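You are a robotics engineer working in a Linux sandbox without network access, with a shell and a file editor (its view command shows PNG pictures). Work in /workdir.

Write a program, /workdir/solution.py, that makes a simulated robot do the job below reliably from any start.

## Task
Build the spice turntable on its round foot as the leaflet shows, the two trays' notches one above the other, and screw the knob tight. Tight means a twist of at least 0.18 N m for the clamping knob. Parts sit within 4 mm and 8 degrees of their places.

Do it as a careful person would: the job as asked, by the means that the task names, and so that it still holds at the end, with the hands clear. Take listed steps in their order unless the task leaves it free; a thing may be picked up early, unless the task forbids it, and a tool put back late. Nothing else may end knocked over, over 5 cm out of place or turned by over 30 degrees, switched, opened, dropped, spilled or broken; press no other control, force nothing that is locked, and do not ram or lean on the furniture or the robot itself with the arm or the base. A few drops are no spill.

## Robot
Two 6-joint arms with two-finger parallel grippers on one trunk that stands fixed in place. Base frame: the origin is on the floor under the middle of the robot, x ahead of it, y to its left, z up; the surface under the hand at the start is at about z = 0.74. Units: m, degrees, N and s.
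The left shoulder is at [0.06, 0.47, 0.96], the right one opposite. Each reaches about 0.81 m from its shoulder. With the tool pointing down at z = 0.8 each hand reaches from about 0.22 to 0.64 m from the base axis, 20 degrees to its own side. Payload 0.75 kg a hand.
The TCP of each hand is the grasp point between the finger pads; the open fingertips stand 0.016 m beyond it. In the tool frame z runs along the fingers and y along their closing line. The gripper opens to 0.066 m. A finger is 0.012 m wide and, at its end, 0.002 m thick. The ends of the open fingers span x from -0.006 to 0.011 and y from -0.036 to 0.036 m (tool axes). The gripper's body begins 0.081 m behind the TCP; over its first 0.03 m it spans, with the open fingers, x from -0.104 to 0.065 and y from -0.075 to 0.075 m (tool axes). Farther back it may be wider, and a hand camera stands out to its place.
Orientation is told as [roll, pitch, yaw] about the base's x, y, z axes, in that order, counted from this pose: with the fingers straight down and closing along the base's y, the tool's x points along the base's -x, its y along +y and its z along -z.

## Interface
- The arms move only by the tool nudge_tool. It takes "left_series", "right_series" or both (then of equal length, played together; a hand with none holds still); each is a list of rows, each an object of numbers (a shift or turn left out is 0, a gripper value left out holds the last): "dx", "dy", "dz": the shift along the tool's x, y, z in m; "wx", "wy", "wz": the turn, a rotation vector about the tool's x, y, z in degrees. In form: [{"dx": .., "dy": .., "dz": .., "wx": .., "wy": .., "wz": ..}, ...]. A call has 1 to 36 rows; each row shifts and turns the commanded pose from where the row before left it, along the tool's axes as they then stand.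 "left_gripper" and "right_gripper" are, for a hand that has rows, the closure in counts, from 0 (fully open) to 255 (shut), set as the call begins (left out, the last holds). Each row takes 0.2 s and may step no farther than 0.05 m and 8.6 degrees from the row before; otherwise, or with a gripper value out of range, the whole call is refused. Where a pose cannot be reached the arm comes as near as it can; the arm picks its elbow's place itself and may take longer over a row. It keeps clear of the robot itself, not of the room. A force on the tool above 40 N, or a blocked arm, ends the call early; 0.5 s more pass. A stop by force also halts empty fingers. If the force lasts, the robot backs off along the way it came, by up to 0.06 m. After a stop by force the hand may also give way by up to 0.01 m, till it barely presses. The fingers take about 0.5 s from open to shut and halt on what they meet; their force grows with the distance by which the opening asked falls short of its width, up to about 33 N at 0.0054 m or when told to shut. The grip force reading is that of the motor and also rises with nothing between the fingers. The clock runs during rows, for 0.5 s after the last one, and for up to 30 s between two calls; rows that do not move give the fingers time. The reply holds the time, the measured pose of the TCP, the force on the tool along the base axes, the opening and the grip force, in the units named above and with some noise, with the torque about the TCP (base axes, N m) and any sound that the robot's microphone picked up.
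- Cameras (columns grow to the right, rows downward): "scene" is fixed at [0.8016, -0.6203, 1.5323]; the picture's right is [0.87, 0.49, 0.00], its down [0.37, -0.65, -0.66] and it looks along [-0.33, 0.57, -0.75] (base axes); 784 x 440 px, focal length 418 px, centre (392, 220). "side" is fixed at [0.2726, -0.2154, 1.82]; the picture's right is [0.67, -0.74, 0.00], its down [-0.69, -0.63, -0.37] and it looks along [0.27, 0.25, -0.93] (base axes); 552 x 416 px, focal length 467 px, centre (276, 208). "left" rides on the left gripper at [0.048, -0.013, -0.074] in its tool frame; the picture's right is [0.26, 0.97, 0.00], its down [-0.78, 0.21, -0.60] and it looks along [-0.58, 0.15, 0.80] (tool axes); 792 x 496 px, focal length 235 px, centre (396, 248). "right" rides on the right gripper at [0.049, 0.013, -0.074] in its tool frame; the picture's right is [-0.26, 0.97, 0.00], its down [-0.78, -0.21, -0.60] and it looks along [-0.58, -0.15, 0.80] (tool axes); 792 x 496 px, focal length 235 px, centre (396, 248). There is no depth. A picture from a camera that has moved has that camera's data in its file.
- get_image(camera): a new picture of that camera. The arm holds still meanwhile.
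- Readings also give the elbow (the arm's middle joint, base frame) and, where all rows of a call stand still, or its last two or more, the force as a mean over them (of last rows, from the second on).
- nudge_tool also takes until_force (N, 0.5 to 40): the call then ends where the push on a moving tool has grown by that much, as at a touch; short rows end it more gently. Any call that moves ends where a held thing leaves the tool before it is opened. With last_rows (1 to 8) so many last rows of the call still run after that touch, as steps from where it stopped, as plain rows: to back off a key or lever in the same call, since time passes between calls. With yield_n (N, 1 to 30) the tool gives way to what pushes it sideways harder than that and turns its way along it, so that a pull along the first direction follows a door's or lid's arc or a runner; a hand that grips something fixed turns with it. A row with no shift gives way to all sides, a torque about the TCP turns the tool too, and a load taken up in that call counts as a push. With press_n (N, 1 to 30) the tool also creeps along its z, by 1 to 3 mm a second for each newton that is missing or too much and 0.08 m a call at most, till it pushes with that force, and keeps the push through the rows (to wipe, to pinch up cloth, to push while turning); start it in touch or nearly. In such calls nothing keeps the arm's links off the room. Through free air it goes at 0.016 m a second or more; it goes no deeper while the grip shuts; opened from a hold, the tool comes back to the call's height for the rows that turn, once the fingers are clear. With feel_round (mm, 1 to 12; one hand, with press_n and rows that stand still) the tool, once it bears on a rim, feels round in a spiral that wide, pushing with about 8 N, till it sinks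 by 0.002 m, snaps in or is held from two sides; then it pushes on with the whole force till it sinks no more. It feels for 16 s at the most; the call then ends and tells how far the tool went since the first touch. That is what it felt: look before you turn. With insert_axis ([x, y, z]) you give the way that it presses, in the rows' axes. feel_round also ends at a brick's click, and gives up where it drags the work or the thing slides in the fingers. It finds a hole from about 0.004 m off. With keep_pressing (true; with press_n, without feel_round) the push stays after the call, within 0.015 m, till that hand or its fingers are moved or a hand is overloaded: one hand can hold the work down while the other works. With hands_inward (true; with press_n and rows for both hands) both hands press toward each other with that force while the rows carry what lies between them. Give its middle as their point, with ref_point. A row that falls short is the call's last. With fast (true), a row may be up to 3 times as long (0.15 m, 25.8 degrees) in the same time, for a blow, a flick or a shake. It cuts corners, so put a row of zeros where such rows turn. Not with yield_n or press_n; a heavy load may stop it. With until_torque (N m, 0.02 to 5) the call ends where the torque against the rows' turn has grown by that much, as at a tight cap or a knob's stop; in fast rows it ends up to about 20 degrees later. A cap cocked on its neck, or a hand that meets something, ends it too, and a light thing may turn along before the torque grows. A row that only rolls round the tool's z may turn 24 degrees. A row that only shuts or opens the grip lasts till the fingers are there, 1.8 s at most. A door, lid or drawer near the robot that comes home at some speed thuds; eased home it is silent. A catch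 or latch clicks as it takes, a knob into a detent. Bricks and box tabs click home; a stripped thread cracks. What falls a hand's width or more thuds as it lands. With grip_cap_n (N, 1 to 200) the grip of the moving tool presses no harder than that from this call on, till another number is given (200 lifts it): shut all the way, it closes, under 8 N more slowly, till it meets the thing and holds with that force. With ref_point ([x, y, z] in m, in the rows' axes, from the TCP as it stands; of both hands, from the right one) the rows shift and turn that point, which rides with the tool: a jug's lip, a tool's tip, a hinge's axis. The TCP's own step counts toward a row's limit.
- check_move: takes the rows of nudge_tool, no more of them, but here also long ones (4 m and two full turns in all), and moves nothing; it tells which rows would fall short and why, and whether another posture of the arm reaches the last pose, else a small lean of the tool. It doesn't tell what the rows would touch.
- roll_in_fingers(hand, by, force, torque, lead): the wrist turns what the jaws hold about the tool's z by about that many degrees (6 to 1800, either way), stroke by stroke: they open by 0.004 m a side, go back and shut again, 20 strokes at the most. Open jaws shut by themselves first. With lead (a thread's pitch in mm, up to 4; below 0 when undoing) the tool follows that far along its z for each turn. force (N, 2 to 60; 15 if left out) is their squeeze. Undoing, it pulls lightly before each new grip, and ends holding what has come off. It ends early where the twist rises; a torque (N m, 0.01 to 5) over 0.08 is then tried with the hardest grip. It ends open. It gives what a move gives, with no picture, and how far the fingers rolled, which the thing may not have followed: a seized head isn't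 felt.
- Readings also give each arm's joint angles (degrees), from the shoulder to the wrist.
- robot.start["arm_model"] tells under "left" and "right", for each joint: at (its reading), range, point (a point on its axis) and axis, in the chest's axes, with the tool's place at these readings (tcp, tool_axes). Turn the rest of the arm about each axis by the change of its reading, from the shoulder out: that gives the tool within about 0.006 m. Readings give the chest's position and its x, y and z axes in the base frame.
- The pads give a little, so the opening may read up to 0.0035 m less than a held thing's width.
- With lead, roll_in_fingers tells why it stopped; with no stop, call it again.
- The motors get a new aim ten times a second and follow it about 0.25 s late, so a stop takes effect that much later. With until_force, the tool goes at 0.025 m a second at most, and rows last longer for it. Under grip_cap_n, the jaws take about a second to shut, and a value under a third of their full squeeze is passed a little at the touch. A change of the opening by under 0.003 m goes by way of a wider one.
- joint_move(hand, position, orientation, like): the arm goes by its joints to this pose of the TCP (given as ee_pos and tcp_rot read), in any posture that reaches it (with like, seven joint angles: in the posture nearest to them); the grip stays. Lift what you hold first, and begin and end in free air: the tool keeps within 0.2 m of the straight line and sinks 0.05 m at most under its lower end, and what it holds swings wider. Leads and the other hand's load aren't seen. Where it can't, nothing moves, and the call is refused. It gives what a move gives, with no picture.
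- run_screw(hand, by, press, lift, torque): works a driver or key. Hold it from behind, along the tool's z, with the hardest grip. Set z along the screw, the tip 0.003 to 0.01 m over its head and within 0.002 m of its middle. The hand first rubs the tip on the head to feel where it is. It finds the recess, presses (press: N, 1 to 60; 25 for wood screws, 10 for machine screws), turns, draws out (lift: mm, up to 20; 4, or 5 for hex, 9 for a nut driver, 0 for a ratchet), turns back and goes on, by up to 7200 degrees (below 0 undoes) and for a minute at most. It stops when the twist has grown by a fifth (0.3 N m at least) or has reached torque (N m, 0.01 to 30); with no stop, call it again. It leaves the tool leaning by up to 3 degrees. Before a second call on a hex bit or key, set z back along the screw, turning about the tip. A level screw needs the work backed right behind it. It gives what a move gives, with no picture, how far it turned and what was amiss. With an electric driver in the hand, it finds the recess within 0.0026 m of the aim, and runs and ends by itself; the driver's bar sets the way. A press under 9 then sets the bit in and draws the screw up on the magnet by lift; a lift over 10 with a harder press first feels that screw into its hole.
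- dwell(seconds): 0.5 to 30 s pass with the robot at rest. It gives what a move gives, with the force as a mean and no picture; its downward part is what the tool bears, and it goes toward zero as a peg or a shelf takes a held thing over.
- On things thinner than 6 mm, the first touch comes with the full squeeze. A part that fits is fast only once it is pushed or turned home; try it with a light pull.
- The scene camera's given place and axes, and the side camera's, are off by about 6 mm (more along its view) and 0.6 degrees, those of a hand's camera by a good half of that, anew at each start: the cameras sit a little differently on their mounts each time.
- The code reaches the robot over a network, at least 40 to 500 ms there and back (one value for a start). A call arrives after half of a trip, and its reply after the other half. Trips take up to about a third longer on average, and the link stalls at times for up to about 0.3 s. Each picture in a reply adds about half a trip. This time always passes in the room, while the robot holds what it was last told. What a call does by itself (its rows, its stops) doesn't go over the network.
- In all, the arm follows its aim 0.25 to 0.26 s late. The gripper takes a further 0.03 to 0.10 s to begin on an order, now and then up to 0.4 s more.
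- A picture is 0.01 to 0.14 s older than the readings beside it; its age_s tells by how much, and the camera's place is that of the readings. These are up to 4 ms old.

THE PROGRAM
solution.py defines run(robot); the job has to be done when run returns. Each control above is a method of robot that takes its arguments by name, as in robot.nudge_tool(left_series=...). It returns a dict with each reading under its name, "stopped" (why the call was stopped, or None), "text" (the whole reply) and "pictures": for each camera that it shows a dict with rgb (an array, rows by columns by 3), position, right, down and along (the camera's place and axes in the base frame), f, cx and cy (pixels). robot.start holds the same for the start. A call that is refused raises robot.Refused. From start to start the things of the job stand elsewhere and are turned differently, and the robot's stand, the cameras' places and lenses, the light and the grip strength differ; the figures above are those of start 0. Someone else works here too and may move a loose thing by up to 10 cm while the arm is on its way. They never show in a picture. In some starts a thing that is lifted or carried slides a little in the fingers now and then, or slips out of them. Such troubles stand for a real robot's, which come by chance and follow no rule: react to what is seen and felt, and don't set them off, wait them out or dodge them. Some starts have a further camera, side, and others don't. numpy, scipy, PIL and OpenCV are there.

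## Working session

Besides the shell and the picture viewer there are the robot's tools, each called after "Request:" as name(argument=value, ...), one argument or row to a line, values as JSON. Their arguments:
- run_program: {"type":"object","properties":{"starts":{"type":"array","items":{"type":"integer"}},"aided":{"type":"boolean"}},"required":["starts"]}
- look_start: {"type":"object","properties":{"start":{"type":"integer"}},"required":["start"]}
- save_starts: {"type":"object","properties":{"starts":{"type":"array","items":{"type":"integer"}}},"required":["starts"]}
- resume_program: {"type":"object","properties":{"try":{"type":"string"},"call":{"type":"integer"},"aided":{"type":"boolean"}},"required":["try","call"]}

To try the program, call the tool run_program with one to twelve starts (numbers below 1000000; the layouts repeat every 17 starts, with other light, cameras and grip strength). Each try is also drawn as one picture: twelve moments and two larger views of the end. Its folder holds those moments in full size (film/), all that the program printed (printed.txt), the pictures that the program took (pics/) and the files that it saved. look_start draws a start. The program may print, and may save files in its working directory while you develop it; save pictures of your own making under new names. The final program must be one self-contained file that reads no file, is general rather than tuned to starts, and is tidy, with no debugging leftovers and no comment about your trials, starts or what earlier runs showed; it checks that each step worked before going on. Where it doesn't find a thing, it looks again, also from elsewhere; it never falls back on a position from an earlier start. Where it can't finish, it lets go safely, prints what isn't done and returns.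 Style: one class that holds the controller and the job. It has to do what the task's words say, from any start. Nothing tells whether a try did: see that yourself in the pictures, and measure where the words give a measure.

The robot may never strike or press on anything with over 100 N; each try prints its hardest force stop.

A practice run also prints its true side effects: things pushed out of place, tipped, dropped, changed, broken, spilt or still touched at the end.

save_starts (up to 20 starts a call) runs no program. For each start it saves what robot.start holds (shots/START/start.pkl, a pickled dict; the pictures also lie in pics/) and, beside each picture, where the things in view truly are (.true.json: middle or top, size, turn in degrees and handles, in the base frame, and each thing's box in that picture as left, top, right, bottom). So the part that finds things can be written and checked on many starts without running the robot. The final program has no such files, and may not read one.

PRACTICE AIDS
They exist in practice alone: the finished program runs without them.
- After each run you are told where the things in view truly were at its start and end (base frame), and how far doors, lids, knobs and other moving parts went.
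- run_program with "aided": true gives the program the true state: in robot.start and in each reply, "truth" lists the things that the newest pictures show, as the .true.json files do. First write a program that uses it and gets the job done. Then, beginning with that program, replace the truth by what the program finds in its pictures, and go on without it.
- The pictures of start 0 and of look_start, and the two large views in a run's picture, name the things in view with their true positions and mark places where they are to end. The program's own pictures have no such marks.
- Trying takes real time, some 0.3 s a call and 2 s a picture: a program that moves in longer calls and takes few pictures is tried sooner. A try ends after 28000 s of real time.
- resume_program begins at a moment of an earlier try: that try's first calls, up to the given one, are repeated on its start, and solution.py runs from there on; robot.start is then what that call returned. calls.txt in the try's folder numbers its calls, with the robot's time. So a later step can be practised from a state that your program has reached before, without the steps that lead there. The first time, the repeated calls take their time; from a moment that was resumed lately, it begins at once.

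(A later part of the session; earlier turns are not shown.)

Request:
run_program(
  starts=[140,141,143,145,147,148,149,150],
)

```text
start 140: the program ran to its end; ended at 1130 s after 669 calls; force stops 0; side effects: none; picture: runs/047_start140/film.png
truly, at the start (base frame, m): turntable foot middle [0.618, 0.066, 0.763], turned 46.0 degrees; ball bearing middle [0.465, 0.01, 0.748], turned -135.0 degrees; turntable pole middle [0.596, -0.092, 0.867], turned 83.0 degrees; tray support middle [0.384, 0.2, 0.753], turned -55.0 degrees; tray divider middle [0.48, 0.405, 0.771], turned 0.0 degrees; tray divider middle [0.48, 0.46, 0.771], turned 0.0 degrees; turntable tray middle [0.645, 0.38, 0.765], turned -90.0 degrees; spacer tube middle [0.449, 0.364, 0.782], turned -158.0 degrees; tray support middle [0.429, 0.085, 0.753], turned 92.0 degrees; tray divider middle [0.477, -0.279, 0.771], turned 3.0 degrees; tray divider middle [0.479, -0.334, 0.771], turned 3.0 degrees; turntable tray middle [0.64, -0.246, 0.765], turned -177.0 degrees; top collar middle [0.374, -0.28, 0.748], turned 80.0 degrees; clamping knob middle [0.422, -0.416, 0.752], turned 1.0 degrees; parts board middle [0.589, -0.213, 0.764], turned -87.0 degrees
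truly, at the end (base frame, m): turntable foot middle [0.3, -0.029, 0.763], turned 99.0 degrees; ball bearing middle [0.3, -0.029, 0.788], turned 121.0 degrees; turntable pole middle [0.3, -0.029, 0.877], turned -167.0 degrees; tray support middle [0.3, -0.03, 0.815], turned -77.0 degrees; tray divider middle [0.242, -0.047, 0.961], turned -163.0 degrees; tray divider middle [0.317, -0.086, 0.961], turned -73.0 degrees; turntable tray middle [0.3, -0.029, 0.841], turned 104.0 degrees; spacer tube middle [0.3, -0.029, 0.882], turned -167.0 degrees; tray support middle [0.3, -0.029, 0.925], turned 105.0 degrees; tray divider middle [0.242, -0.043, 0.851], turned 14.0 degrees; tray divider middle [0.314, -0.087, 0.851], turned 103.0 degrees; turntable tray middle [0.3, -0.029, 0.951], turned 107.0 degrees; top collar middle [0.3, -0.029, 0.97], turned -167.0 degrees; clamping knob middle [0.3, -0.029, 0.99], turned -76.0 degrees; parts board middle [0.595, 0.345, 0.754], turned -90.0 degrees; parts board middle [0.592, -0.224, 0.764], turned -85.0 degrees
Done: calibration
Trouble: the foot has slipped out
Trouble: the left arm was stopped in row 1 (left hand): the held thing left the tool; the commanded pose is now the measured one
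Done: foot
Done: bearing
Done: pole
Done: lower support
Done: lower tray
Done: first divider
Done: second divider
Done: tube
Done: upper support
Done: upper tray
Done: third divider
Done: fourth divider
Done: collar
Done: turning the notch to a hand
Done: knob
Done: tightening the knob
Done: straightening the pole

start 141: the program ran to its end; ended at 955 s after 625 calls; force stops 0; side effects: none; picture: runs/047_start141/film.png
truly, at the start (base frame, m): turntable foot middle [0.563, 0.04, 0.763], turned -50.0 degrees; ball bearing middle [0.374, 0.285, 0.76], turned 73.0 degrees; turntable pole middle [0.565, -0.098, 0.867], turned -134.0 degrees; tray support middle [0.47, 0.234, 0.765], turned 101.0 degrees; tray divider middle [0.42, 0.418, 0.771], turned -3.0 degrees; tray divider middle [0.423, 0.473, 0.771], turned -3.0 degrees; turntable tray middle [0.584, 0.386, 0.765], turned -93.0 degrees; spacer tube middle [0.558, 0.241, 0.782], turned -165.0 degrees; tray support middle [0.385, 0.029, 0.753], turned 134.0 degrees; tray divider middle [0.43, -0.285, 0.771], turned 0.0 degrees; tray divider middle [0.43, -0.34, 0.771], turned 0.0 degrees; turntable tray middle [0.595, -0.26, 0.765], turned 180.0 degrees; top collar middle [0.343, -0.196, 0.748], turned 80.0 degrees; clamping knob middle [0.416, 0.145, 0.752], turned 176.0 degrees; parts board middle [0.532, 0.353, 0.754], turned -93.0 degrees; parts board middle [0.545, -0.225, 0.764], turned -90.0 degrees
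truly, at the end (base frame, m): turntable foot middle [0.305, 0.028, 0.763], turned -36.0 degrees; ball bearing middle [0.305, 0.028, 0.788], turned 90.0 degrees; turntable pole middle [0.306, 0.028, 0.877], turned 123.0 degrees; tray support middle [0.306, 0.028, 0.815], turned 125.0 degrees; tray divider middle [0.271, 0.075, 0.961], turned 126.0 degrees; tray divider middle [0.353, 0.063, 0.961], turned 36.0 degrees; turntable tray middle [0.306, 0.028, 0.841], turned -54.0 degrees; spacer tube middle [0.306, 0.028, 0.882], turned 36.0 degrees; tray support middle [0.306, 0.028, 0.925], turned 126.0 degrees; tray divider middle [0.355, 0.064, 0.851], turned -144.0 degrees; tray divider middle [0.272, 0.074, 0.851], turned -54.0 degrees; turntable tray middle [0.305, 0.028, 0.951], turned -54.0 degrees; top collar middle [0.306, 0.028, 0.97], turned -148.0 degrees; clamping knob middle [0.306, 0.028, 0.99], turned 55.0 degrees; parts board middle [0.532, 0.354, 0.754], turned -93.0 degrees; parts board middle [0.545, -0.225, 0.764], turned -90.0 degrees
Done: calibration
Done: foot
Done: bearing
Done: pole
Done: lower support
Done: lower tray
Done: first divider
Done: second divider
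Done: tube
Done: upper support
Done: upper tray
Done: third divider
Done: fourth divider
Done: collar
Done: turning the notch to a hand
Done: knob
Done: tightening the knob
Done: straightening the pole

start 143: the program ran to its end; ended at 898 s after 639 calls; force stops 0; side effects: none; picture: runs/047_start143/film.png
truly, at the start (base frame, m): turntable foot middle [0.661, 0.06, 0.763], turned 43.0 degrees; ball bearing middle [0.603, 0.217, 0.76], turned -121.0 degrees; turntable pole middle [0.488, -0.133, 0.867], turned -162.0 degrees; tray support middle [0.383, 0.202, 0.753], turned -51.0 degrees; tray divider middle [0.48, 0.405, 0.771], turned 0.0 degrees; tray divider middle [0.48, 0.46, 0.771], turned 0.0 degrees; turntable tray middle [0.645, 0.38, 0.765], turned -90.0 degrees; spacer tube middle [0.677, 0.213, 0.782], turned -160.0 degrees; tray support middle [0.402, -0.173, 0.753], turned 173.0 degrees; tray divider middle [0.48, -0.285, 0.771], turned 0.0 degrees; tray divider middle [0.48, -0.34, 0.771], turned 0.0 degrees; turntable tray middle [0.668, -0.371, 0.766], turned 74.0 degrees; top collar middle [0.419, -0.054, 0.748], turned -10.0 degrees; clamping knob middle [0.435, 0.006, 0.752], turned 71.0 degrees; parts board middle [0.595, 0.345, 0.754], turned -90.0 degrees; parts board middle [0.595, -0.225, 0.764], turned -90.0 degrees
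truly, at the end (base frame, m): turntable foot middle [0.304, 0.054, 0.763], turned 23.0 degrees; ball bearing middle [0.304, 0.054, 0.788], turned 138.0 degrees; turntable pole middle [0.305, 0.054, 0.877], turned 36.0 degrees; tray support middle [0.305, 0.055, 0.815], turned 128.0 degrees; tray divider middle [0.351, 0.093, 0.961], turned 40.0 degrees; tray divider middle [0.267, 0.1, 0.961], turned 130.0 degrees; turntable tray middle [0.305, 0.055, 0.951], turned -50.0 degrees; spacer tube middle [0.305, 0.054, 0.882], turned -52.0 degrees; tray support middle [0.305, 0.055, 0.925], turned 129.0 degrees; tray divider middle [0.352, 0.093, 0.851], turned -141.0 degrees; tray divider middle [0.267, 0.101, 0.851], turned -51.0 degrees; turntable tray middle [0.305, 0.054, 0.841], turned -51.0 degrees; top collar middle [0.305, 0.055, 0.97], turned 125.0 degrees; clamping knob middle [0.305, 0.055, 0.99], turned 9.0 degrees; parts board middle [0.595, 0.345, 0.754], turned -90.0 degrees; parts board middle [0.595, -0.225, 0.764], turned -90.0 degrees
Done: calibration
Done: foot
Done: bearing
Done: pole
Done: lower support
Done: lower tray
Done: first divider
Done: second divider
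Done: tube
Done: upper support
Done: upper tray
Done: third divider
Done: fourth divider
Done: collar
Done: turning the notch to a hand
Done: knob
Done: tightening the knob
Done: straightening the pole

start 145: the program ran to its end; ended at 1047 s after 714 calls; force stops 0; side effects: none; picture: runs/047_start145/film.png
truly, at the start (base frame, m): turntable foot middle [0.608, 0.041, 0.763], turned -131.0 degrees; ball bearing middle [0.403, 0.062, 0.748], turned 75.0 degrees; turntable pole middle [0.641, -0.1, 0.867], turned -29.0 degrees; tray support middle [0.383, 0.24, 0.753], turned -102.0 degrees; tray divider middle [0.471, 0.399, 0.771], turned 0.0 degrees; tray divider middle [0.472, 0.454, 0.771], turned 0.0 degrees; turntable tray middle [0.703, 0.469, 0.765], turned 76.0 degrees; spacer tube middle [0.461, 0.194, 0.782], turned -104.0 degrees; tray support middle [0.404, -0.194, 0.76], turned -129.0 degrees; tray divider middle [0.48, -0.285, 0.771], turned 0.0 degrees; tray divider middle [0.48, -0.34, 0.771], turned 0.0 degrees; turntable tray middle [0.678, -0.296, 0.765], turned 162.0 degrees; top collar middle [0.488, -0.397, 0.748], turned -71.0 degrees; clamping knob middle [0.5, -0.108, 0.764], turned -126.0 degrees; parts board middle [0.595, -0.225, 0.764], turned -90.0 degrees
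truly, at the end (base frame, m): turntable foot middle [0.306, -0.036, 0.763], turned -121.0 degrees; ball bearing middle [0.306, -0.036, 0.788], turned -3.0 degrees; turntable pole middle [0.305, -0.036, 0.877], turned 67.0 degrees; tray support middle [0.305, -0.036, 0.815], turned 159.0 degrees; tray divider middle [0.285, -0.092, 0.961], turned 70.0 degrees; tray divider middle [0.248, -0.015, 0.851], turned -20.0 degrees; turntable tray middle [0.305, -0.036, 0.841], turned 70.0 degrees; spacer tube middle [0.305, -0.036, 0.882], turned -21.0 degrees; tray support middle [0.305, -0.035, 0.925], turned 67.0 degrees; tray divider middle [0.284, -0.093, 0.851], turned 70.0 degrees; tray divider middle [0.251, -0.016, 0.961], turned 160.0 degrees; turntable tray middle [0.305, -0.036, 0.951], turned 70.0 degrees; top collar middle [0.305, -0.036, 0.97], turned 67.0 degrees; clamping knob middle [0.305, -0.036, 0.99], turned -160.0 degrees; parts board middle [0.586, 0.338, 0.754], turned -90.0 degrees; parts board middle [0.595, -0.225, 0.764], turned -90.0 degrees
Done: calibration
Trouble: the bearing is not where it was
Done: foot
Done: bearing
Done: pole
Done: lower support
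Done: lower tray
Done: first divider
Done: second divider
Done: tube
Done: upper support
Done: upper tray
Done: third divider
Done: fourth divider
Done: collar
Done: turning the notch to a hand
Done: knob
Done: tightening the knob
Done: straightening the pole

start 147: the program ran to its end; ended at 1028 s after 650 calls; force stops 0; side effects: none; picture: runs/047_start147/film.png
truly, at the start (base frame, m): turntable foot middle [0.579, 0.031, 0.763], turned -90.0 degrees; ball bearing middle [0.432, 0.093, 0.748], turned -33.0 degrees; turntable pole middle [0.731, 0.156, 0.855], turned 80.0 degrees; tray support middle [0.462, 0.286, 0.765], turned -10.0 degrees; tray divider middle [0.48, 0.405, 0.771], turned 0.0 degrees; tray divider middle [0.48, 0.46, 0.771], turned 0.0 degrees; turntable tray middle [0.709, 0.427, 0.765], turned -73.0 degrees; spacer tube middle [0.567, 0.157, 0.754], turned 0.0 degrees; tray support middle [0.536, -0.1, 0.765], turned 123.0 degrees; tray divider middle [0.48, -0.285, 0.771], turned 0.0 degrees; tray divider middle [0.48, -0.34, 0.771], turned 0.0 degrees; turntable tray middle [0.718, -0.28, 0.765], turned -178.0 degrees; top collar middle [0.403, -0.165, 0.748], turned -157.0 degrees; clamping knob middle [0.373, -0.107, 0.752], turned -177.0 degrees; parts board middle [0.595, 0.345, 0.754], turned -90.0 degrees; parts board middle [0.595, -0.225, 0.764], turned -90.0 degrees
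truly, at the end (base frame, m): turntable foot middle [0.309, -0.034, 0.763], turned -79.0 degrees; ball bearing middle [0.309, -0.034, 0.788], turned 153.0 degrees; turntable pole middle [0.309, -0.034, 0.877], turned -33.0 degrees; tray support middle [0.309, -0.034, 0.925], turned -120.0 degrees; tray divider middle [0.362, -0.063, 0.961], turned -29.0 degrees; tray divider middle [0.281, -0.085, 0.961], turned -119.0 degrees; turntable tray middle [0.309, -0.034, 0.951], turned 151.0 degrees; spacer tube middle [0.309, -0.034, 0.882], turned -122.0 degrees; tray support middle [0.309, -0.034, 0.815], turned 148.0 degrees; tray divider middle [0.277, -0.086, 0.851], turned 58.0 degrees; tray divider middle [0.358, -0.065, 0.851], turned 148.0 degrees; turntable tray middle [0.309, -0.034, 0.841], turned 148.0 degrees; top collar middle [0.309, -0.034, 0.97], turned 149.0 degrees; clamping knob middle [0.309, -0.034, 0.99], turned -76.0 degrees; parts board middle [0.595, 0.343, 0.754], turned -90.0 degrees; parts board middle [0.595, -0.226, 0.764], turned -90.0 degrees
Done: calibration
Done: foot
Done: bearing
Done: pole
Done: lower support
Done: lower tray
Done: first divider
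Done: second divider
Done: tube
Done: upper support
Done: upper tray
Done: third divider
Done: fourth divider
Done: collar
Done: turning the notch to a hand
Done: knob
Done: tightening the knob
Done: straightening the pole

start 148: the program ran to its end; ended at 1170 s after 667 calls; force stops 0; side effects: none; picture: runs/047_start148/film.png
truly, at the start (base frame, m): turntable foot middle [0.62, 0.079, 0.763], turned -47.0 degrees; ball bearing middle [0.434, 0.025, 0.748], turned 91.0 degrees; turntable pole middle [0.477, -0.048, 0.855], turned -115.0 degrees; tray support middle [0.372, 0.23, 0.753], turned -115.0 degrees; tray divider middle [0.477, 0.408, 0.771], turned 0.0 degrees; tray divider middle [0.477, 0.463, 0.771], turned 0.0 degrees; turntable tray middle [0.642, 0.384, 0.765], turned -90.0 degrees; spacer tube middle [0.793, 0.309, 0.77], turned -57.0 degrees; tray support middle [0.375, -0.247, 0.753], turned 172.0 degrees; tray divider middle [0.48, -0.285, 0.771], turned 0.0 degrees; tray divider middle [0.48, -0.34, 0.771], turned 0.0 degrees; turntable tray middle [0.645, -0.26, 0.765], turned 180.0 degrees; top collar middle [0.403, -0.347, 0.748], turned 114.0 degrees; clamping knob middle [0.662, -0.061, 0.754], turned -178.0 degrees; parts board middle [0.595, -0.225, 0.764], turned -90.0 degrees
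truly, at the end (base frame, m): turntable foot middle [0.309, 0.022, 0.763], turned -62.0 degrees; ball bearing middle [0.309, 0.022, 0.788], turned 164.0 degrees; turntable pole middle [0.309, 0.022, 0.877], turned 131.0 degrees; tray support middle [0.309, 0.022, 0.815], turned -48.0 degrees; tray divider middle [0.351, 0.063, 0.961], turned 44.0 degrees; tray divider middle [0.268, 0.065, 0.961], turned 134.0 degrees; turntable tray middle [0.309, 0.022, 0.841], turned -48.0 degrees; spacer tube middle [0.309, 0.022, 0.882], turned 42.0 degrees; tray support middle [0.309, 0.022, 0.925], turned 133.0 degrees; tray divider middle [0.353, 0.061, 0.851], turned -139.0 degrees; tray divider middle [0.269, 0.068, 0.851], turned -48.0 degrees; turntable tray middle [0.309, 0.022, 0.951], turned -46.0 degrees; top collar middle [0.309, 0.023, 0.97], turned 40.0 degrees; clamping knob middle [0.309, 0.022, 0.99], turned 179.0 degrees; parts board middle [0.592, 0.349, 0.754], turned -90.0 degrees; parts board middle [0.595, -0.225, 0.764], turned -90.0 degrees
Done: calibration
Done: foot
Done: bearing
Done: pole
Done: lower support
Done: lower tray
Done: first divider
Done: second divider
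Done: tube
Done: upper support
Done: upper tray
Done: third divider
Done: fourth divider
Done: collar
Done: turning the notch to a hand
Done: knob
Done: tightening the knob
Done: straightening the pole

start 149: the program ran to its end; ended at 1013 s after 723 calls; force stops 0; side effects: none; picture: runs/047_start149/film.png
truly, at the start (base frame, m): turntable foot middle [0.671, 0.07, 0.763], turned 79.0 degrees; ball bearing middle [0.408, 0.266, 0.748], turned -160.0 degrees; turntable pole middle [0.527, -0.122, 0.867], turned 124.0 degrees; tray support middle [0.414, 0.151, 0.753], turned 171.0 degrees; tray divider middle [0.48, 0.405, 0.771], turned 0.0 degrees; tray divider middle [0.48, 0.46, 0.771], turned 0.0 degrees; turntable tray middle [0.645, 0.38, 0.765], turned -90.0 degrees; spacer tube middle [0.581, 0.202, 0.782], turned -97.0 degrees; tray support middle [0.433, 0.015, 0.753], turned 4.0 degrees; tray divider middle [0.48, -0.285, 0.771], turned 0.0 degrees; tray divider middle [0.48, -0.34, 0.771], turned 0.0 degrees; turntable tray middle [0.722, -0.343, 0.765], turned -74.0 degrees; top collar middle [0.486, 0.101, 0.748], turned -59.0 degrees; clamping knob middle [0.645, -0.15, 0.764], turned -140.0 degrees; parts board middle [0.595, 0.345, 0.754], turned -90.0 degrees
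truly, at the end (base frame, m): turntable foot middle [0.298, -0.037, 0.763], turned 56.0 degrees; ball bearing middle [0.298, -0.037, 0.788], turned 111.0 degrees; turntable pole middle [0.297, -0.037, 0.877], turned -79.0 degrees; tray support middle [0.297, -0.037, 0.925], turned -80.0 degrees; tray divider middle [0.239, -0.052, 0.851], turned 14.0 degrees; tray divider middle [0.312, -0.095, 0.961], turned 104.0 degrees; turntable tray middle [0.297, -0.037, 0.951], turned 104.0 degrees; spacer tube middle [0.297, -0.037, 0.882], turned -169.0 degrees; tray support middle [0.297, -0.037, 0.815], turned 14.0 degrees; tray divider middle [0.312, -0.096, 0.851], turned 104.0 degrees; tray divider middle [0.241, -0.051, 0.961], turned -166.0 degrees; turntable tray middle [0.297, -0.037, 0.841], turned 104.0 degrees; top collar middle [0.297, -0.037, 0.97], turned -79.0 degrees; clamping knob middle [0.297, -0.037, 0.99], turned -128.0 degrees; parts board middle [0.595, 0.345, 0.754], turned -90.0 degrees; parts board middle [0.595, -0.225, 0.764], turned -90.0 degrees
Done: calibration
Done: foot
Done: bearing
Done: pole
Done: lower support
Done: lower tray
Done: first divider
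Done: second divider
Done: tube
Done: upper support
Done: upper tray
Done: third divider
Done: fourth divider
Done: collar
Done: turning the notch to a hand
Done: knob
Done: tightening the knob
Done: straightening the pole

start 150: the program ran to its end; ended at 1059 s after 705 calls; force stops 0; side effects: none; picture: runs/047_start150/film.png
truly, at the start (base frame, m): turntable foot middle [0.482, 0.081, 0.763], turned 5.0 degrees; ball bearing middle [0.475, 0.363, 0.76], turned 61.0 degrees; turntable pole middle [0.71, 0.012, 0.855], turned -163.0 degrees; tray support middle [0.575, 0.232, 0.765], turned 124.0 degrees; tray divider middle [0.467, 0.411, 0.771], turned 3.0 degrees; tray divider middle [0.465, 0.466, 0.771], turned 3.0 degrees; turntable tray middle [0.633, 0.394, 0.765], turned -87.0 degrees; spacer tube middle [0.672, 0.235, 0.782], turned 111.0 degrees; tray support middle [0.458, -0.059, 0.759], turned -130.0 degrees; tray divider middle [0.48, -0.285, 0.771], turned 0.0 degrees; tray divider middle [0.48, -0.34, 0.771], turned 0.0 degrees; turntable tray middle [0.645, -0.26, 0.765], turned -180.0 degrees; top collar middle [0.396, -0.306, 0.748], turned -155.0 degrees; clamping knob middle [0.634, -0.06, 0.754], turned -120.0 degrees; parts board middle [0.595, -0.225, 0.764], turned -90.0 degrees; parts board middle [0.585, 0.356, 0.754], turned -87.0 degrees
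truly, at the end (base frame, m): turntable foot middle [0.299, 0.016, 0.763], turned 11.0 degrees; ball bearing middle [0.299, 0.017, 0.788], turned -124.0 degrees; turntable pole middle [0.3, 0.017, 0.877], turned -67.0 degrees; tray support middle [0.3, 0.017, 0.925], turned -64.0 degrees; tray divider middle [0.352, 0.041, 0.851], turned 24.0 degrees; tray divider middle [0.274, 0.068, 0.961], turned 116.0 degrees; turntable tray middle [0.299, 0.016, 0.841], turned -65.0 degrees; spacer tube middle [0.3, 0.017, 0.882], turned -155.0 degrees; tray support middle [0.3, 0.017, 0.815], turned 115.0 degrees; tray divider middle [0.35, 0.042, 0.961], turned 27.0 degrees; tray divider middle [0.274, 0.072, 0.851], turned -65.0 degrees; turntable tray middle [0.3, 0.017, 0.951], turned -63.0 degrees; top collar middle [0.3, 0.017, 0.97], turned 112.0 degrees; clamping knob middle [0.3, 0.017, 0.99], turned -124.0 degrees; parts board middle [0.583, 0.357, 0.754], turned -87.0 degrees; parts board middle [0.592, -0.229, 0.764], turned -89.0 degrees
Done: calibration
Done: foot
Done: bearing
Done: pole
Done: lower support
Done: lower tray
Trouble: the divider has not gone in
Trouble: the left arm was stopped in row 12 (left hand): the held thing left the tool; the commanded pose is now the measured one
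Done: first divider
Done: second divider
Done: tube
Done: upper support
Done: upper tray
Done: third divider
Done: fourth divider
Done: collar
Done: turning the notch to a hand
Done: knob
Done: tightening the knob
Done: straightening the pole
```

View /workdir/runs/047_start140/film.png

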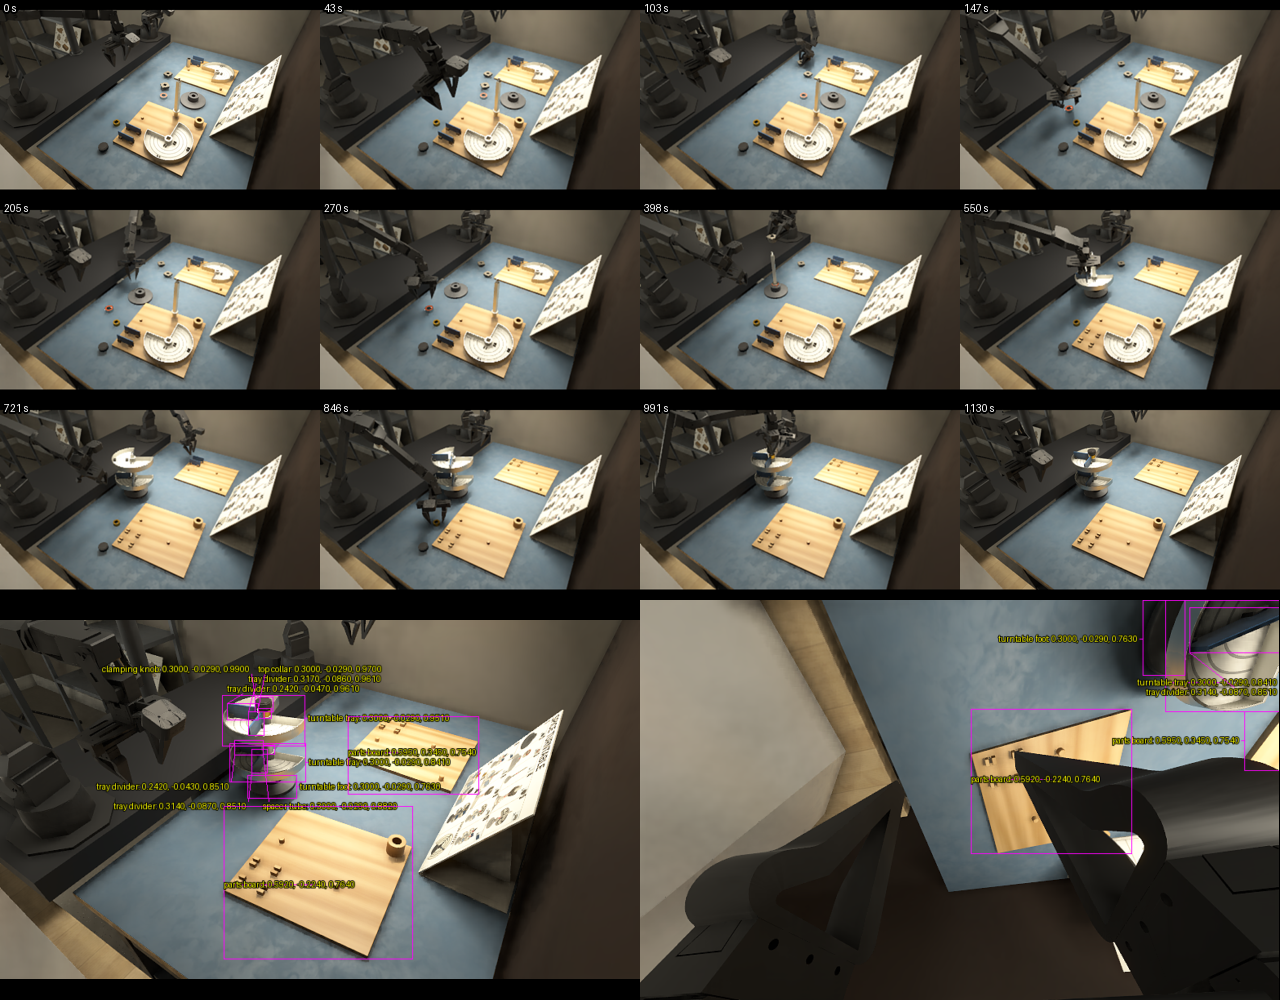

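Request:
run_program(
  starts=[151,169,153,154,155,156,142,144,146],
)

```text
start 151: the program ran to its end; ended at 1076 s after 742 calls; force stops 0; side effects: none; picture: runs/048_start151/film.png
truly, at the start (base frame, m): turntable foot middle [0.529, 0.074, 0.763], turned -93.0 degrees; ball bearing middle [0.65, 0.065, 0.748], turned 87.0 degrees; turntable pole middle [0.555, -0.044, 0.855], turned 84.0 degrees; tray support middle [0.335, 0.295, 0.753], turned -25.0 degrees; tray divider middle [0.43, 0.405, 0.771], turned 0.0 degrees; tray divider middle [0.43, 0.46, 0.771], turned 0.0 degrees; turntable tray middle [0.619, 0.489, 0.765], turned -162.0 degrees; spacer tube middle [0.474, 0.241, 0.782], turned -19.0 degrees; tray support middle [0.413, -0.395, 0.758], turned -73.0 degrees; tray divider middle [0.43, -0.285, 0.771], turned 0.0 degrees; tray divider middle [0.43, -0.34, 0.771], turned 0.0 degrees; turntable tray middle [0.595, -0.26, 0.765], turned 180.0 degrees; top collar middle [0.492, -0.403, 0.748], turned 127.0 degrees; clamping knob middle [0.37, -0.027, 0.752], turned 38.0 degrees; parts board middle [0.545, -0.225, 0.764], turned -90.0 degrees; parts board middle [0.545, 0.345, 0.754], turned -90.0 degrees
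truly, at the end (base frame, m): turntable foot middle [0.299, -0.039, 0.763], turned -79.0 degrees; ball bearing middle [0.298, -0.04, 0.788], turned -174.0 degrees; turntable pole middle [0.298, -0.039, 0.877], turned -176.0 degrees; tray support middle [0.298, -0.039, 0.925], turned -83.0 degrees; tray divider middle [0.237, -0.047, 0.851], turned 6.0 degrees; tray divider middle [0.306, -0.096, 0.961], turned 98.0 degrees; turntable tray middle [0.298, -0.039, 0.841], turned 97.0 degrees; spacer tube middle [0.298, -0.04, 0.882], turned 96.0 degrees; tray support middle [0.298, -0.04, 0.815], turned 96.0 degrees; tray divider middle [0.305, -0.099, 0.851], turned 97.0 degrees; tray divider middle [0.242, -0.047, 0.961], turned -172.0 degrees; turntable tray middle [0.298, -0.039, 0.951], turned 98.0 degrees; top collar middle [0.298, -0.04, 0.97], turned -174.0 degrees; clamping knob middle [0.298, -0.04, 0.99], turned -129.0 degrees; parts board middle [0.545, 0.345, 0.754], turned -90.0 degrees; parts board middle [0.545, -0.226, 0.764], turned -90.0 degrees
Done: calibration
Done: foot
Done: bearing
Done: pole
Done: lower support
Done: lower tray
Done: first divider
Done: second divider
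Done: tube
Done: upper support
Done: upper tray
Done: third divider
Done: fourth divider
Done: collar
Done: turning the notch to a hand
Done: knob
Done: tightening the knob
Done: straightening the pole

start 169: the program ran to its end; ended at 1167 s after 686 calls; force stops 0; side effects: none; picture: runs/048_start169/film.png
truly, at the start (base frame, m): turntable foot middle [0.489, 0.044, 0.763], turned -102.0 degrees; ball bearing middle [0.539, 0.181, 0.755], turned 132.0 degrees; turntable pole middle [0.508, -0.52, 0.751], turned -16.0 degrees; tray support middle [0.322, 0.327, 0.753], turned -114.0 degrees; tray divider middle [0.43, 0.405, 0.771], turned 0.0 degrees; tray divider middle [0.43, 0.46, 0.771], turned 0.0 degrees; turntable tray middle [0.595, 0.38, 0.765], turned -90.0 degrees; spacer tube middle [0.672, 0.096, 0.77], turned 81.0 degrees; tray support middle [0.412, -0.089, 0.765], turned 96.0 degrees; tray divider middle [0.43, -0.285, 0.771], turned 0.0 degrees; tray divider middle [0.43, -0.34, 0.771], turned 0.0 degrees; turntable tray middle [0.673, -0.276, 0.765], turned -180.0 degrees; top collar middle [0.346, -0.206, 0.748], turned -171.0 degrees; clamping knob middle [0.354, 0.147, 0.752], turned -12.0 degrees; parts board middle [0.545, 0.345, 0.754], turned -90.0 degrees; parts board middle [0.545, -0.225, 0.764], turned -90.0 degrees
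truly, at the end (base frame, m): turntable foot middle [0.305, 0.029, 0.763], turned -99.0 degrees; ball bearing middle [0.305, 0.029, 0.788], turned 79.0 degrees; turntable pole middle [0.305, 0.029, 0.877], turned 29.0 degrees; tray support middle [0.305, 0.029, 0.815], turned -59.0 degrees; tray divider middle [0.354, 0.06, 0.961], turned 32.0 degrees; tray divider middle [0.274, 0.079, 0.961], turned 122.0 degrees; turntable tray middle [0.305, 0.029, 0.841], turned -59.0 degrees; spacer tube middle [0.305, 0.029, 0.882], turned -149.0 degrees; tray support middle [0.305, 0.029, 0.925], turned -149.0 degrees; tray divider middle [0.357, 0.06, 0.851], turned -149.0 degrees; tray divider middle [0.275, 0.08, 0.851], turned -59.0 degrees; turntable tray middle [0.305, 0.029, 0.951], turned -58.0 degrees; top collar middle [0.305, 0.029, 0.97], turned 118.0 degrees; clamping knob middle [0.305, 0.029, 0.99], turned 139.0 degrees; parts board middle [0.545, 0.345, 0.754], turned -90.0 degrees; parts board middle [0.545, -0.225, 0.764], turned -90.0 degrees
Done: calibration
Trouble: the left arm was stopped in row 8 (left hand): the held thing left the tool; the commanded pose is now the measured one
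Done: foot
Done: bearing
Done: pole
Done: lower support
Done: lower tray
Done: first divider
Done: second divider
Done: tube
Done: upper support
Done: upper tray
Done: third divider
Done: fourth divider
Done: collar
Done: turning the notch to a hand
Trouble: the left arm was stopped in row 4 (left hand): the held thing left the tool; the commanded pose is now the measured one
Done: knob
Done: tightening the knob
Done: straightening the pole

start 153: the program ran to its end; ended at 980 s after 712 calls; force stops 0; side effects: none; picture: runs/048_start153/film.png
truly, at the start (base frame, m): turntable foot middle [0.634, 0.018, 0.763], turned 6.0 degrees; ball bearing middle [0.418, 0.02, 0.748], turned 94.0 degrees; turntable pole middle [0.501, 0.046, 0.855], turned 167.0 degrees; tray support middle [0.645, 0.173, 0.753], turned -138.0 degrees; tray divider middle [0.453, 0.408, 0.771], turned 6.0 degrees; tray divider middle [0.447, 0.463, 0.771], turned 6.0 degrees; turntable tray middle [0.62, 0.4, 0.765], turned -84.0 degrees; spacer tube middle [0.539, 0.139, 0.77], turned -105.0 degrees; tray support middle [0.437, -0.204, 0.765], turned -176.0 degrees; tray divider middle [0.48, -0.285, 0.771], turned 0.0 degrees; tray divider middle [0.48, -0.34, 0.771], turned 0.0 degrees; turntable tray middle [0.645, -0.26, 0.765], turned -180.0 degrees; top collar middle [0.457, 0.152, 0.748], turned -17.0 degrees; clamping knob middle [0.52, -0.117, 0.764], turned -94.0 degrees; parts board middle [0.574, 0.36, 0.754], turned -84.0 degrees
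truly, at the end (base frame, m): turntable foot middle [0.307, 0.022, 0.763], turned -19.0 degrees; ball bearing middle [0.307, 0.022, 0.788], turned -63.0 degrees; turntable pole middle [0.307, 0.022, 0.877], turned 122.0 degrees; tray support middle [0.307, 0.022, 0.925], turned 31.0 degrees; tray divider middle [0.357, 0.057, 0.961], turned -145.0 degrees; tray divider middle [0.273, 0.071, 0.961], turned -55.0 degrees; turntable tray middle [0.307, 0.022, 0.841], turned -56.0 degrees; spacer tube middle [0.307, 0.022, 0.882], turned -57.0 degrees; tray support middle [0.307, 0.022, 0.815], turned -146.0 degrees; tray divider middle [0.357, 0.057, 0.851], turned -146.0 degrees; tray divider middle [0.273, 0.072, 0.851], turned -56.0 degrees; turntable tray middle [0.307, 0.022, 0.951], turned -55.0 degrees; top collar middle [0.307, 0.022, 0.97], turned -148.0 degrees; clamping knob middle [0.307, 0.022, 0.99], turned -121.0 degrees; parts board middle [0.574, 0.36, 0.754], turned -84.0 degrees; parts board middle [0.594, -0.225, 0.764], turned -90.0 degrees
Done: calibration
Done: foot
Done: bearing
Done: pole
Done: lower support
Done: lower tray
Done: first divider
Done: second divider
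Done: tube
Done: upper support
Done: upper tray
Done: third divider
Done: fourth divider
Done: collar
Done: turning the notch to a hand
Done: knob
Done: tightening the knob
Done: straightening the pole

start 154: the program ran to its end; ended at 1295 s after 784 calls; force stops 0; side effects: none; picture: runs/048_start154/film.png
truly, at the start (base frame, m): turntable foot middle [0.552, 0.083, 0.763], turned 155.0 degrees; ball bearing middle [0.339, 0.049, 0.748], turned 129.0 degrees; turntable pole middle [0.602, -0.083, 0.867], turned -58.0 degrees; tray support middle [0.358, 0.137, 0.753], turned -141.0 degrees; tray divider middle [0.426, 0.412, 0.771], turned 1.0 degrees; tray divider middle [0.425, 0.467, 0.771], turned 1.0 degrees; turntable tray middle [0.592, 0.391, 0.765], turned -89.0 degrees; spacer tube middle [0.428, 0.248, 0.782], turned 100.0 degrees; tray support middle [0.67, -0.157, 0.765], turned -72.0 degrees; tray divider middle [0.43, -0.285, 0.771], turned 0.0 degrees; tray divider middle [0.43, -0.34, 0.771], turned 0.0 degrees; turntable tray middle [0.673, -0.352, 0.765], turned -15.0 degrees; top collar middle [0.42, -0.008, 0.748], turned -18.0 degrees; clamping knob middle [0.511, -0.062, 0.757], turned -130.0 degrees; parts board middle [0.543, 0.355, 0.754], turned -89.0 degrees; parts board middle [0.545, -0.225, 0.764], turned -90.0 degrees
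truly, at the end (base frame, m): turntable foot middle [0.305, -0.026, 0.763], turned 157.0 degrees; turntable pole middle [0.304, -0.026, 0.877], turned 70.0 degrees; tray support middle [0.304, -0.027, 0.815], turned -108.0 degrees; tray divider middle [0.248, -0.01, 0.961], turned -16.0 degrees; tray divider middle [0.287, -0.084, 0.961], turned -107.0 degrees; turntable tray middle [0.304, -0.027, 0.951], turned 74.0 degrees; spacer tube middle [0.304, -0.027, 0.882], turned 162.0 degrees; tray support middle [0.304, -0.027, 0.925], turned -17.0 degrees; tray divider middle [0.247, -0.009, 0.851], turned -17.0 degrees; tray divider middle [0.286, -0.084, 0.851], turned 73.0 degrees; turntable tray middle [0.304, -0.026, 0.841], turned 73.0 degrees; top collar middle [0.304, -0.027, 0.97], turned 159.0 degrees; clamping knob middle [0.304, -0.027, 0.99], turned 174.0 degrees; parts board middle [0.543, 0.355, 0.754], turned -89.0 degrees; parts board middle [0.545, -0.225, 0.764], turned -90.0 degrees
Done: calibration
Trouble: the foot has not come to its site
Done: foot
Done: bearing
Done: pole
Done: lower support
Done: lower tray
Done: first divider
Done: second divider
Done: tube
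Done: upper support
Done: upper tray
Done: third divider
Trouble: the fourth divider is not seen in its place
Done: fourth divider
Done: collar
Done: turning the notch to a hand
Trouble: the knob is not where it was
Done: knob
Done: tightening the knob
Done: straightening the pole

start 155: the program ran to its end; ended at 1040 s after 669 calls; force stops 0; side effects: none; picture: runs/048_start155/film.png
truly, at the start (base frame, m): turntable foot middle [0.607, -0.018, 0.763], turned 167.0 degrees; ball bearing middle [0.554, 0.124, 0.754], turned -115.0 degrees; turntable pole middle [0.759, 0.095, 0.855], turned 110.0 degrees; tray support middle [0.44, 0.315, 0.753], turned -106.0 degrees; tray divider middle [0.53, 0.355, 0.771], turned 0.0 degrees; tray divider middle [0.53, 0.41, 0.771], turned 0.0 degrees; turntable tray middle [0.767, 0.399, 0.765], turned -101.0 degrees; spacer tube middle [0.433, 0.24, 0.77], turned 102.0 degrees; tray support middle [0.429, -0.361, 0.753], turned -171.0 degrees; tray divider middle [0.53, -0.335, 0.771], turned 0.0 degrees; tray divider middle [0.53, -0.39, 0.771], turned 0.0 degrees; turntable tray middle [0.695, -0.31, 0.765], turned 180.0 degrees; top collar middle [0.42, -0.054, 0.748], turned -91.0 degrees; clamping knob middle [0.551, -0.463, 0.752], turned 161.0 degrees; parts board middle [0.645, 0.295, 0.754], turned -90.0 degrees
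truly, at the end (base frame, m): turntable foot middle [0.304, -0.028, 0.763], turned -177.0 degrees; ball bearing middle [0.303, -0.029, 0.788], turned 49.0 degrees; turntable pole middle [0.303, -0.029, 0.877], turned 9.0 degrees; tray support middle [0.303, -0.028, 0.815], turned -171.0 degrees; tray divider middle [0.246, -0.041, 0.961], turned -168.0 degrees; tray divider middle [0.316, -0.085, 0.961], turned -78.0 degrees; turntable tray middle [0.303, -0.029, 0.951], turned 102.0 degrees; spacer tube middle [0.303, -0.029, 0.882], turned 98.0 degrees; tray support middle [0.303, -0.029, 0.925], turned -80.0 degrees; tray divider middle [0.243, -0.038, 0.851], turned 9.0 degrees; tray divider middle [0.312, -0.089, 0.851], turned 99.0 degrees; turntable tray middle [0.303, -0.029, 0.841], turned 99.0 degrees; top collar middle [0.303, -0.029, 0.97], turned 11.0 degrees; clamping knob middle [0.303, -0.029, 0.99], turned -101.0 degrees; parts board middle [0.645, 0.295, 0.754], turned -90.0 degrees; parts board middle [0.645, -0.275, 0.764], turned -90.0 degrees
Done: calibration
Done: foot
Done: bearing
Done: pole
Done: lower support
Done: lower tray
Done: first divider
Done: second divider
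Done: tube
Done: upper support
Done: upper tray
Done: third divider
Done: fourth divider
Done: collar
Done: turning the notch to a hand
Done: knob
Done: tightening the knob
Done: straightening the pole

start 156: the program ran to its end; ended at 1098 s after 677 calls; force stops 0; side effects: none; picture: runs/048_start156/film.png
truly, at the start (base frame, m): turntable foot middle [0.655, 0.047, 0.763], turned 34.0 degrees; ball bearing middle [0.387, -0.002, 0.748], turned -59.0 degrees; turntable pole middle [0.603, -0.089, 0.867], turned 157.0 degrees; tray support middle [0.61, 0.206, 0.765], turned 8.0 degrees; tray divider middle [0.462, 0.418, 0.771], turned -2.0 degrees; tray divider middle [0.464, 0.473, 0.771], turned -2.0 degrees; turntable tray middle [0.626, 0.387, 0.765], turned -92.0 degrees; spacer tube middle [0.454, 0.175, 0.77], turned 89.0 degrees; tray support middle [0.475, -0.41, 0.753], turned 39.0 degrees; tray divider middle [0.468, -0.286, 0.771], turned 0.0 degrees; tray divider middle [0.468, -0.341, 0.771], turned 0.0 degrees; turntable tray middle [0.668, -0.311, 0.765], turned 160.0 degrees; top collar middle [0.424, 0.076, 0.748], turned -135.0 degrees; clamping knob middle [0.377, -0.316, 0.752], turned 99.0 degrees
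truly, at the end (base frame, m): turntable foot middle [0.292, -0.034, 0.763], turned -9.0 degrees; ball bearing middle [0.291, -0.034, 0.788], turned 88.0 degrees; turntable pole middle [0.291, -0.034, 0.877], turned -157.0 degrees; tray support middle [0.291, -0.034, 0.925], turned -64.0 degrees; tray divider middle [0.318, -0.085, 0.961], turned -63.0 degrees; tray divider middle [0.239, -0.061, 0.961], turned -153.0 degrees; turntable tray middle [0.292, -0.034, 0.841], turned 113.0 degrees; spacer tube middle [0.291, -0.034, 0.882], turned 113.0 degrees; tray support middle [0.291, -0.034, 0.815], turned 23.0 degrees; tray divider middle [0.316, -0.091, 0.851], turned 113.0 degrees; tray divider middle [0.237, -0.058, 0.851], turned 24.0 degrees; turntable tray middle [0.291, -0.034, 0.951], turned 117.0 degrees; top collar middle [0.291, -0.034, 0.97], turned 26.0 degrees; clamping knob middle [0.291, -0.034, 0.99], turned 19.0 degrees; parts board middle [0.574, 0.354, 0.754], turned -92.0 degrees; parts board middle [0.582, -0.226, 0.764], turned -90.0 degrees
Done: calibration
Done: foot
Done: bearing
Done: pole
Done: lower support
Done: lower tray
Done: first divider
Done: second divider
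Done: tube
Done: upper support
Done: upper tray
Done: third divider
Done: fourth divider
Done: collar
Done: turning the notch to a hand
Done: knob
Done: tightening the knob
Done: straightening the pole

start 142: the program ran to its end; ended at 1166 s after 679 calls; force stops 0; side effects: none; picture: runs/048_start142/film.png
truly, at the start (base frame, m): turntable foot middle [0.438, 0.046, 0.763], turned -21.0 degrees; ball bearing middle [0.487, 0.224, 0.76], turned -9.0 degrees; turntable pole middle [0.539, -0.139, 0.867], turned -9.0 degrees; tray support middle [0.667, 0.13, 0.753], turned 11.0 degrees; tray divider middle [0.437, 0.393, 0.771], turned 4.0 degrees; tray divider middle [0.432, 0.448, 0.771], turned 4.0 degrees; turntable tray middle [0.648, 0.447, 0.765], turned -62.0 degrees; spacer tube middle [0.662, 0.22, 0.782], turned -114.0 degrees; tray support middle [0.59, -0.035, 0.753], turned 90.0 degrees; tray divider middle [0.48, -0.285, 0.771], turned 0.0 degrees; tray divider middle [0.48, -0.34, 0.771], turned 0.0 degrees; turntable tray middle [0.721, -0.315, 0.765], turned -165.0 degrees; top collar middle [0.392, -0.311, 0.748], turned 52.0 degrees; clamping knob middle [0.61, -0.123, 0.764], turned -77.0 degrees; parts board middle [0.556, 0.342, 0.754], turned -86.0 degrees
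truly, at the end (base frame, m): turntable foot middle [0.31, -0.034, 0.763], turned -10.0 degrees; ball bearing middle [0.31, -0.034, 0.788], turned -17.0 degrees; turntable pole middle [0.309, -0.034, 0.877], turned -172.0 degrees; tray support middle [0.309, -0.034, 0.925], turned 99.0 degrees; tray divider middle [0.25, -0.043, 0.851], turned 9.0 degrees; tray divider middle [0.321, -0.092, 0.961], turned 101.0 degrees; turntable tray middle [0.31, -0.034, 0.841], turned 99.0 degrees; spacer tube middle [0.309, -0.035, 0.882], turned 8.0 degrees; tray support middle [0.31, -0.034, 0.815], turned -172.0 degrees; tray divider middle [0.318, -0.091, 0.851], turned 99.0 degrees; tray divider middle [0.252, -0.045, 0.961], turned -169.0 degrees; turntable tray middle [0.309, -0.034, 0.951], turned 101.0 degrees; top collar middle [0.309, -0.034, 0.97], turned -173.0 degrees; clamping knob middle [0.309, -0.034, 0.99], turned -60.0 degrees; parts board middle [0.556, 0.342, 0.754], turned -86.0 degrees; parts board middle [0.595, -0.225, 0.764], turned -90.0 degrees
Done: calibration
Done: foot
Done: bearing
Done: pole
Done: lower support
Done: lower tray
Done: first divider
Done: second divider
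Done: tube
Done: upper support
Trouble: the tray has not gone in
Done: upper tray
Done: third divider
Done: fourth divider
Done: collar
Done: turning the notch to a hand
Done: knob
Done: tightening the knob
Done: straightening the pole

start 144: the program ran to its end; ended at 1263 s after 725 calls; force stops 0; side effects: none; picture: runs/048_start144/film.png
truly, at the start (base frame, m): turntable foot middle [0.398, 0.026, 0.763], turned 14.0 degrees; ball bearing middle [0.431, 0.18, 0.76], turned -3.0 degrees; turntable pole middle [0.622, 0.055, 0.855], turned 35.0 degrees; tray support middle [0.375, 0.282, 0.753], turned 79.0 degrees; tray divider middle [0.48, 0.355, 0.771], turned 0.0 degrees; tray divider middle [0.48, 0.41, 0.771], turned 0.0 degrees; turntable tray middle [0.645, 0.33, 0.765], turned -90.0 degrees; spacer tube middle [0.502, 0.206, 0.782], turned -177.0 degrees; tray support middle [0.536, -0.132, 0.765], turned 118.0 degrees; tray divider middle [0.48, -0.335, 0.771], turned 0.0 degrees; tray divider middle [0.48, -0.39, 0.771], turned 0.0 degrees; turntable tray middle [0.694, -0.339, 0.765], turned -178.0 degrees; top collar middle [0.65, -0.134, 0.76], turned 25.0 degrees; clamping knob middle [0.387, -0.154, 0.752], turned 118.0 degrees; parts board middle [0.595, 0.295, 0.754], turned -90.0 degrees; parts board middle [0.595, -0.275, 0.764], turned -90.0 degrees
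truly, at the end (base frame, m): turntable foot middle [0.297, -0.036, 0.763], turned 20.0 degrees; turntable pole middle [0.296, -0.036, 0.877], turned 79.0 degrees; tray divider middle [0.238, -0.027, 0.851], turned -9.0 degrees; tray divider middle [0.287, -0.095, 0.851], turned 81.0 degrees; turntable tray middle [0.297, -0.036, 0.951], turned 82.0 degrees; spacer tube middle [0.296, -0.036, 0.882], turned -9.0 degrees; tray support middle [0.296, -0.036, 0.815], turned -99.0 degrees; tray divider middle [0.237, -0.029, 0.961], turned 172.0 degrees; tray divider middle [0.289, -0.094, 0.961], turned -98.0 degrees; turntable tray middle [0.296, -0.036, 0.841], turned 81.0 degrees; top collar middle [0.296, -0.036, 0.97], turned 169.0 degrees; clamping knob middle [0.296, -0.036, 0.99], turned -45.0 degrees; parts board middle [0.594, 0.295, 0.754], turned -90.0 degrees; parts board middle [0.595, -0.275, 0.764], turned -90.0 degrees
Done: calibration
Done: foot
Trouble: the bearing is not seen in the hand
Trouble: the left arm was stopped in row 1 (left hand): the held thing left the tool; the commanded pose is now the measured one
Done: bearing
Done: pole
Done: lower support
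Done: lower tray
Done: first divider
Done: second divider
Done: tube
Done: upper support
Done: upper tray
Done: third divider
Done: fourth divider
Done: collar
Done: turning the notch to a hand
Trouble: the knob is not where it was
Trouble: the knob has not gone in
Done: knob
Done: tightening the knob
Done: straightening the pole

start 146: the program ran to its end; ended at 1070 s after 672 calls; force stops 0; side effects: none; picture: runs/048_start146/film.png
truly, at the start (base frame, m): turntable foot middle [0.556, 0.049, 0.763], turned 119.0 degrees; ball bearing middle [0.575, 0.259, 0.76], turned -164.0 degrees; turntable pole middle [0.406, -0.046, 0.855], turned 155.0 degrees; tray support middle [0.329, 0.313, 0.753], turned 177.0 degrees; tray divider middle [0.43, 0.405, 0.771], turned 0.0 degrees; tray divider middle [0.43, 0.46, 0.771], turned 0.0 degrees; turntable tray middle [0.629, 0.452, 0.765], turned -106.0 degrees; spacer tube middle [0.692, 0.231, 0.782], turned 95.0 degrees; tray support middle [0.328, -0.041, 0.753], turned 35.0 degrees; tray divider middle [0.43, -0.285, 0.771], turned 0.0 degrees; tray divider middle [0.43, -0.34, 0.771], turned 0.0 degrees; turntable tray middle [0.595, -0.26, 0.765], turned -180.0 degrees; top collar middle [0.422, -0.241, 0.76], turned 54.0 degrees; clamping knob middle [0.329, -0.273, 0.752], turned 35.0 degrees; parts board middle [0.545, 0.345, 0.754], turned -90.0 degrees; parts board middle [0.545, -0.225, 0.764], turned -90.0 degrees
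truly, at the end (base frame, m): turntable foot middle [0.296, 0.061, 0.763], turned 110.0 degrees; ball bearing middle [0.296, 0.062, 0.788], turned 103.0 degrees; turntable pole middle [0.296, 0.062, 0.877], turned 121.0 degrees; tray support middle [0.296, 0.062, 0.815], turned -147.0 degrees; tray divider middle [0.345, 0.096, 0.961], turned 35.0 degrees; tray divider middle [0.263, 0.111, 0.961], turned 125.0 degrees; turntable tray middle [0.296, 0.062, 0.841], turned -57.0 degrees; spacer tube middle [0.296, 0.062, 0.882], turned -148.0 degrees; tray support middle [0.296, 0.062, 0.925], turned 123.0 degrees; tray divider middle [0.347, 0.095, 0.851], turned -147.0 degrees; tray divider middle [0.263, 0.113, 0.851], turned -57.0 degrees; turntable tray middle [0.296, 0.062, 0.951], turned -55.0 degrees; top collar middle [0.296, 0.062, 0.97], turned -149.0 degrees; clamping knob middle [0.296, 0.062, 0.99], turned -110.0 degrees; parts board middle [0.545, 0.345, 0.754], turned -90.0 degrees; parts board middle [0.544, -0.225, 0.764], turned -90.0 degrees
Done: calibration
Done: foot
Done: bearing
Done: pole
Done: lower support
Done: lower tray
Done: first divider
Done: second divider
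Done: tube
Done: upper support
Done: upper tray
Done: third divider
Done: fourth divider
Done: collar
Done: turning the notch to a hand
Done: knob
Done: tightening the knob
Done: straightening the pole
```

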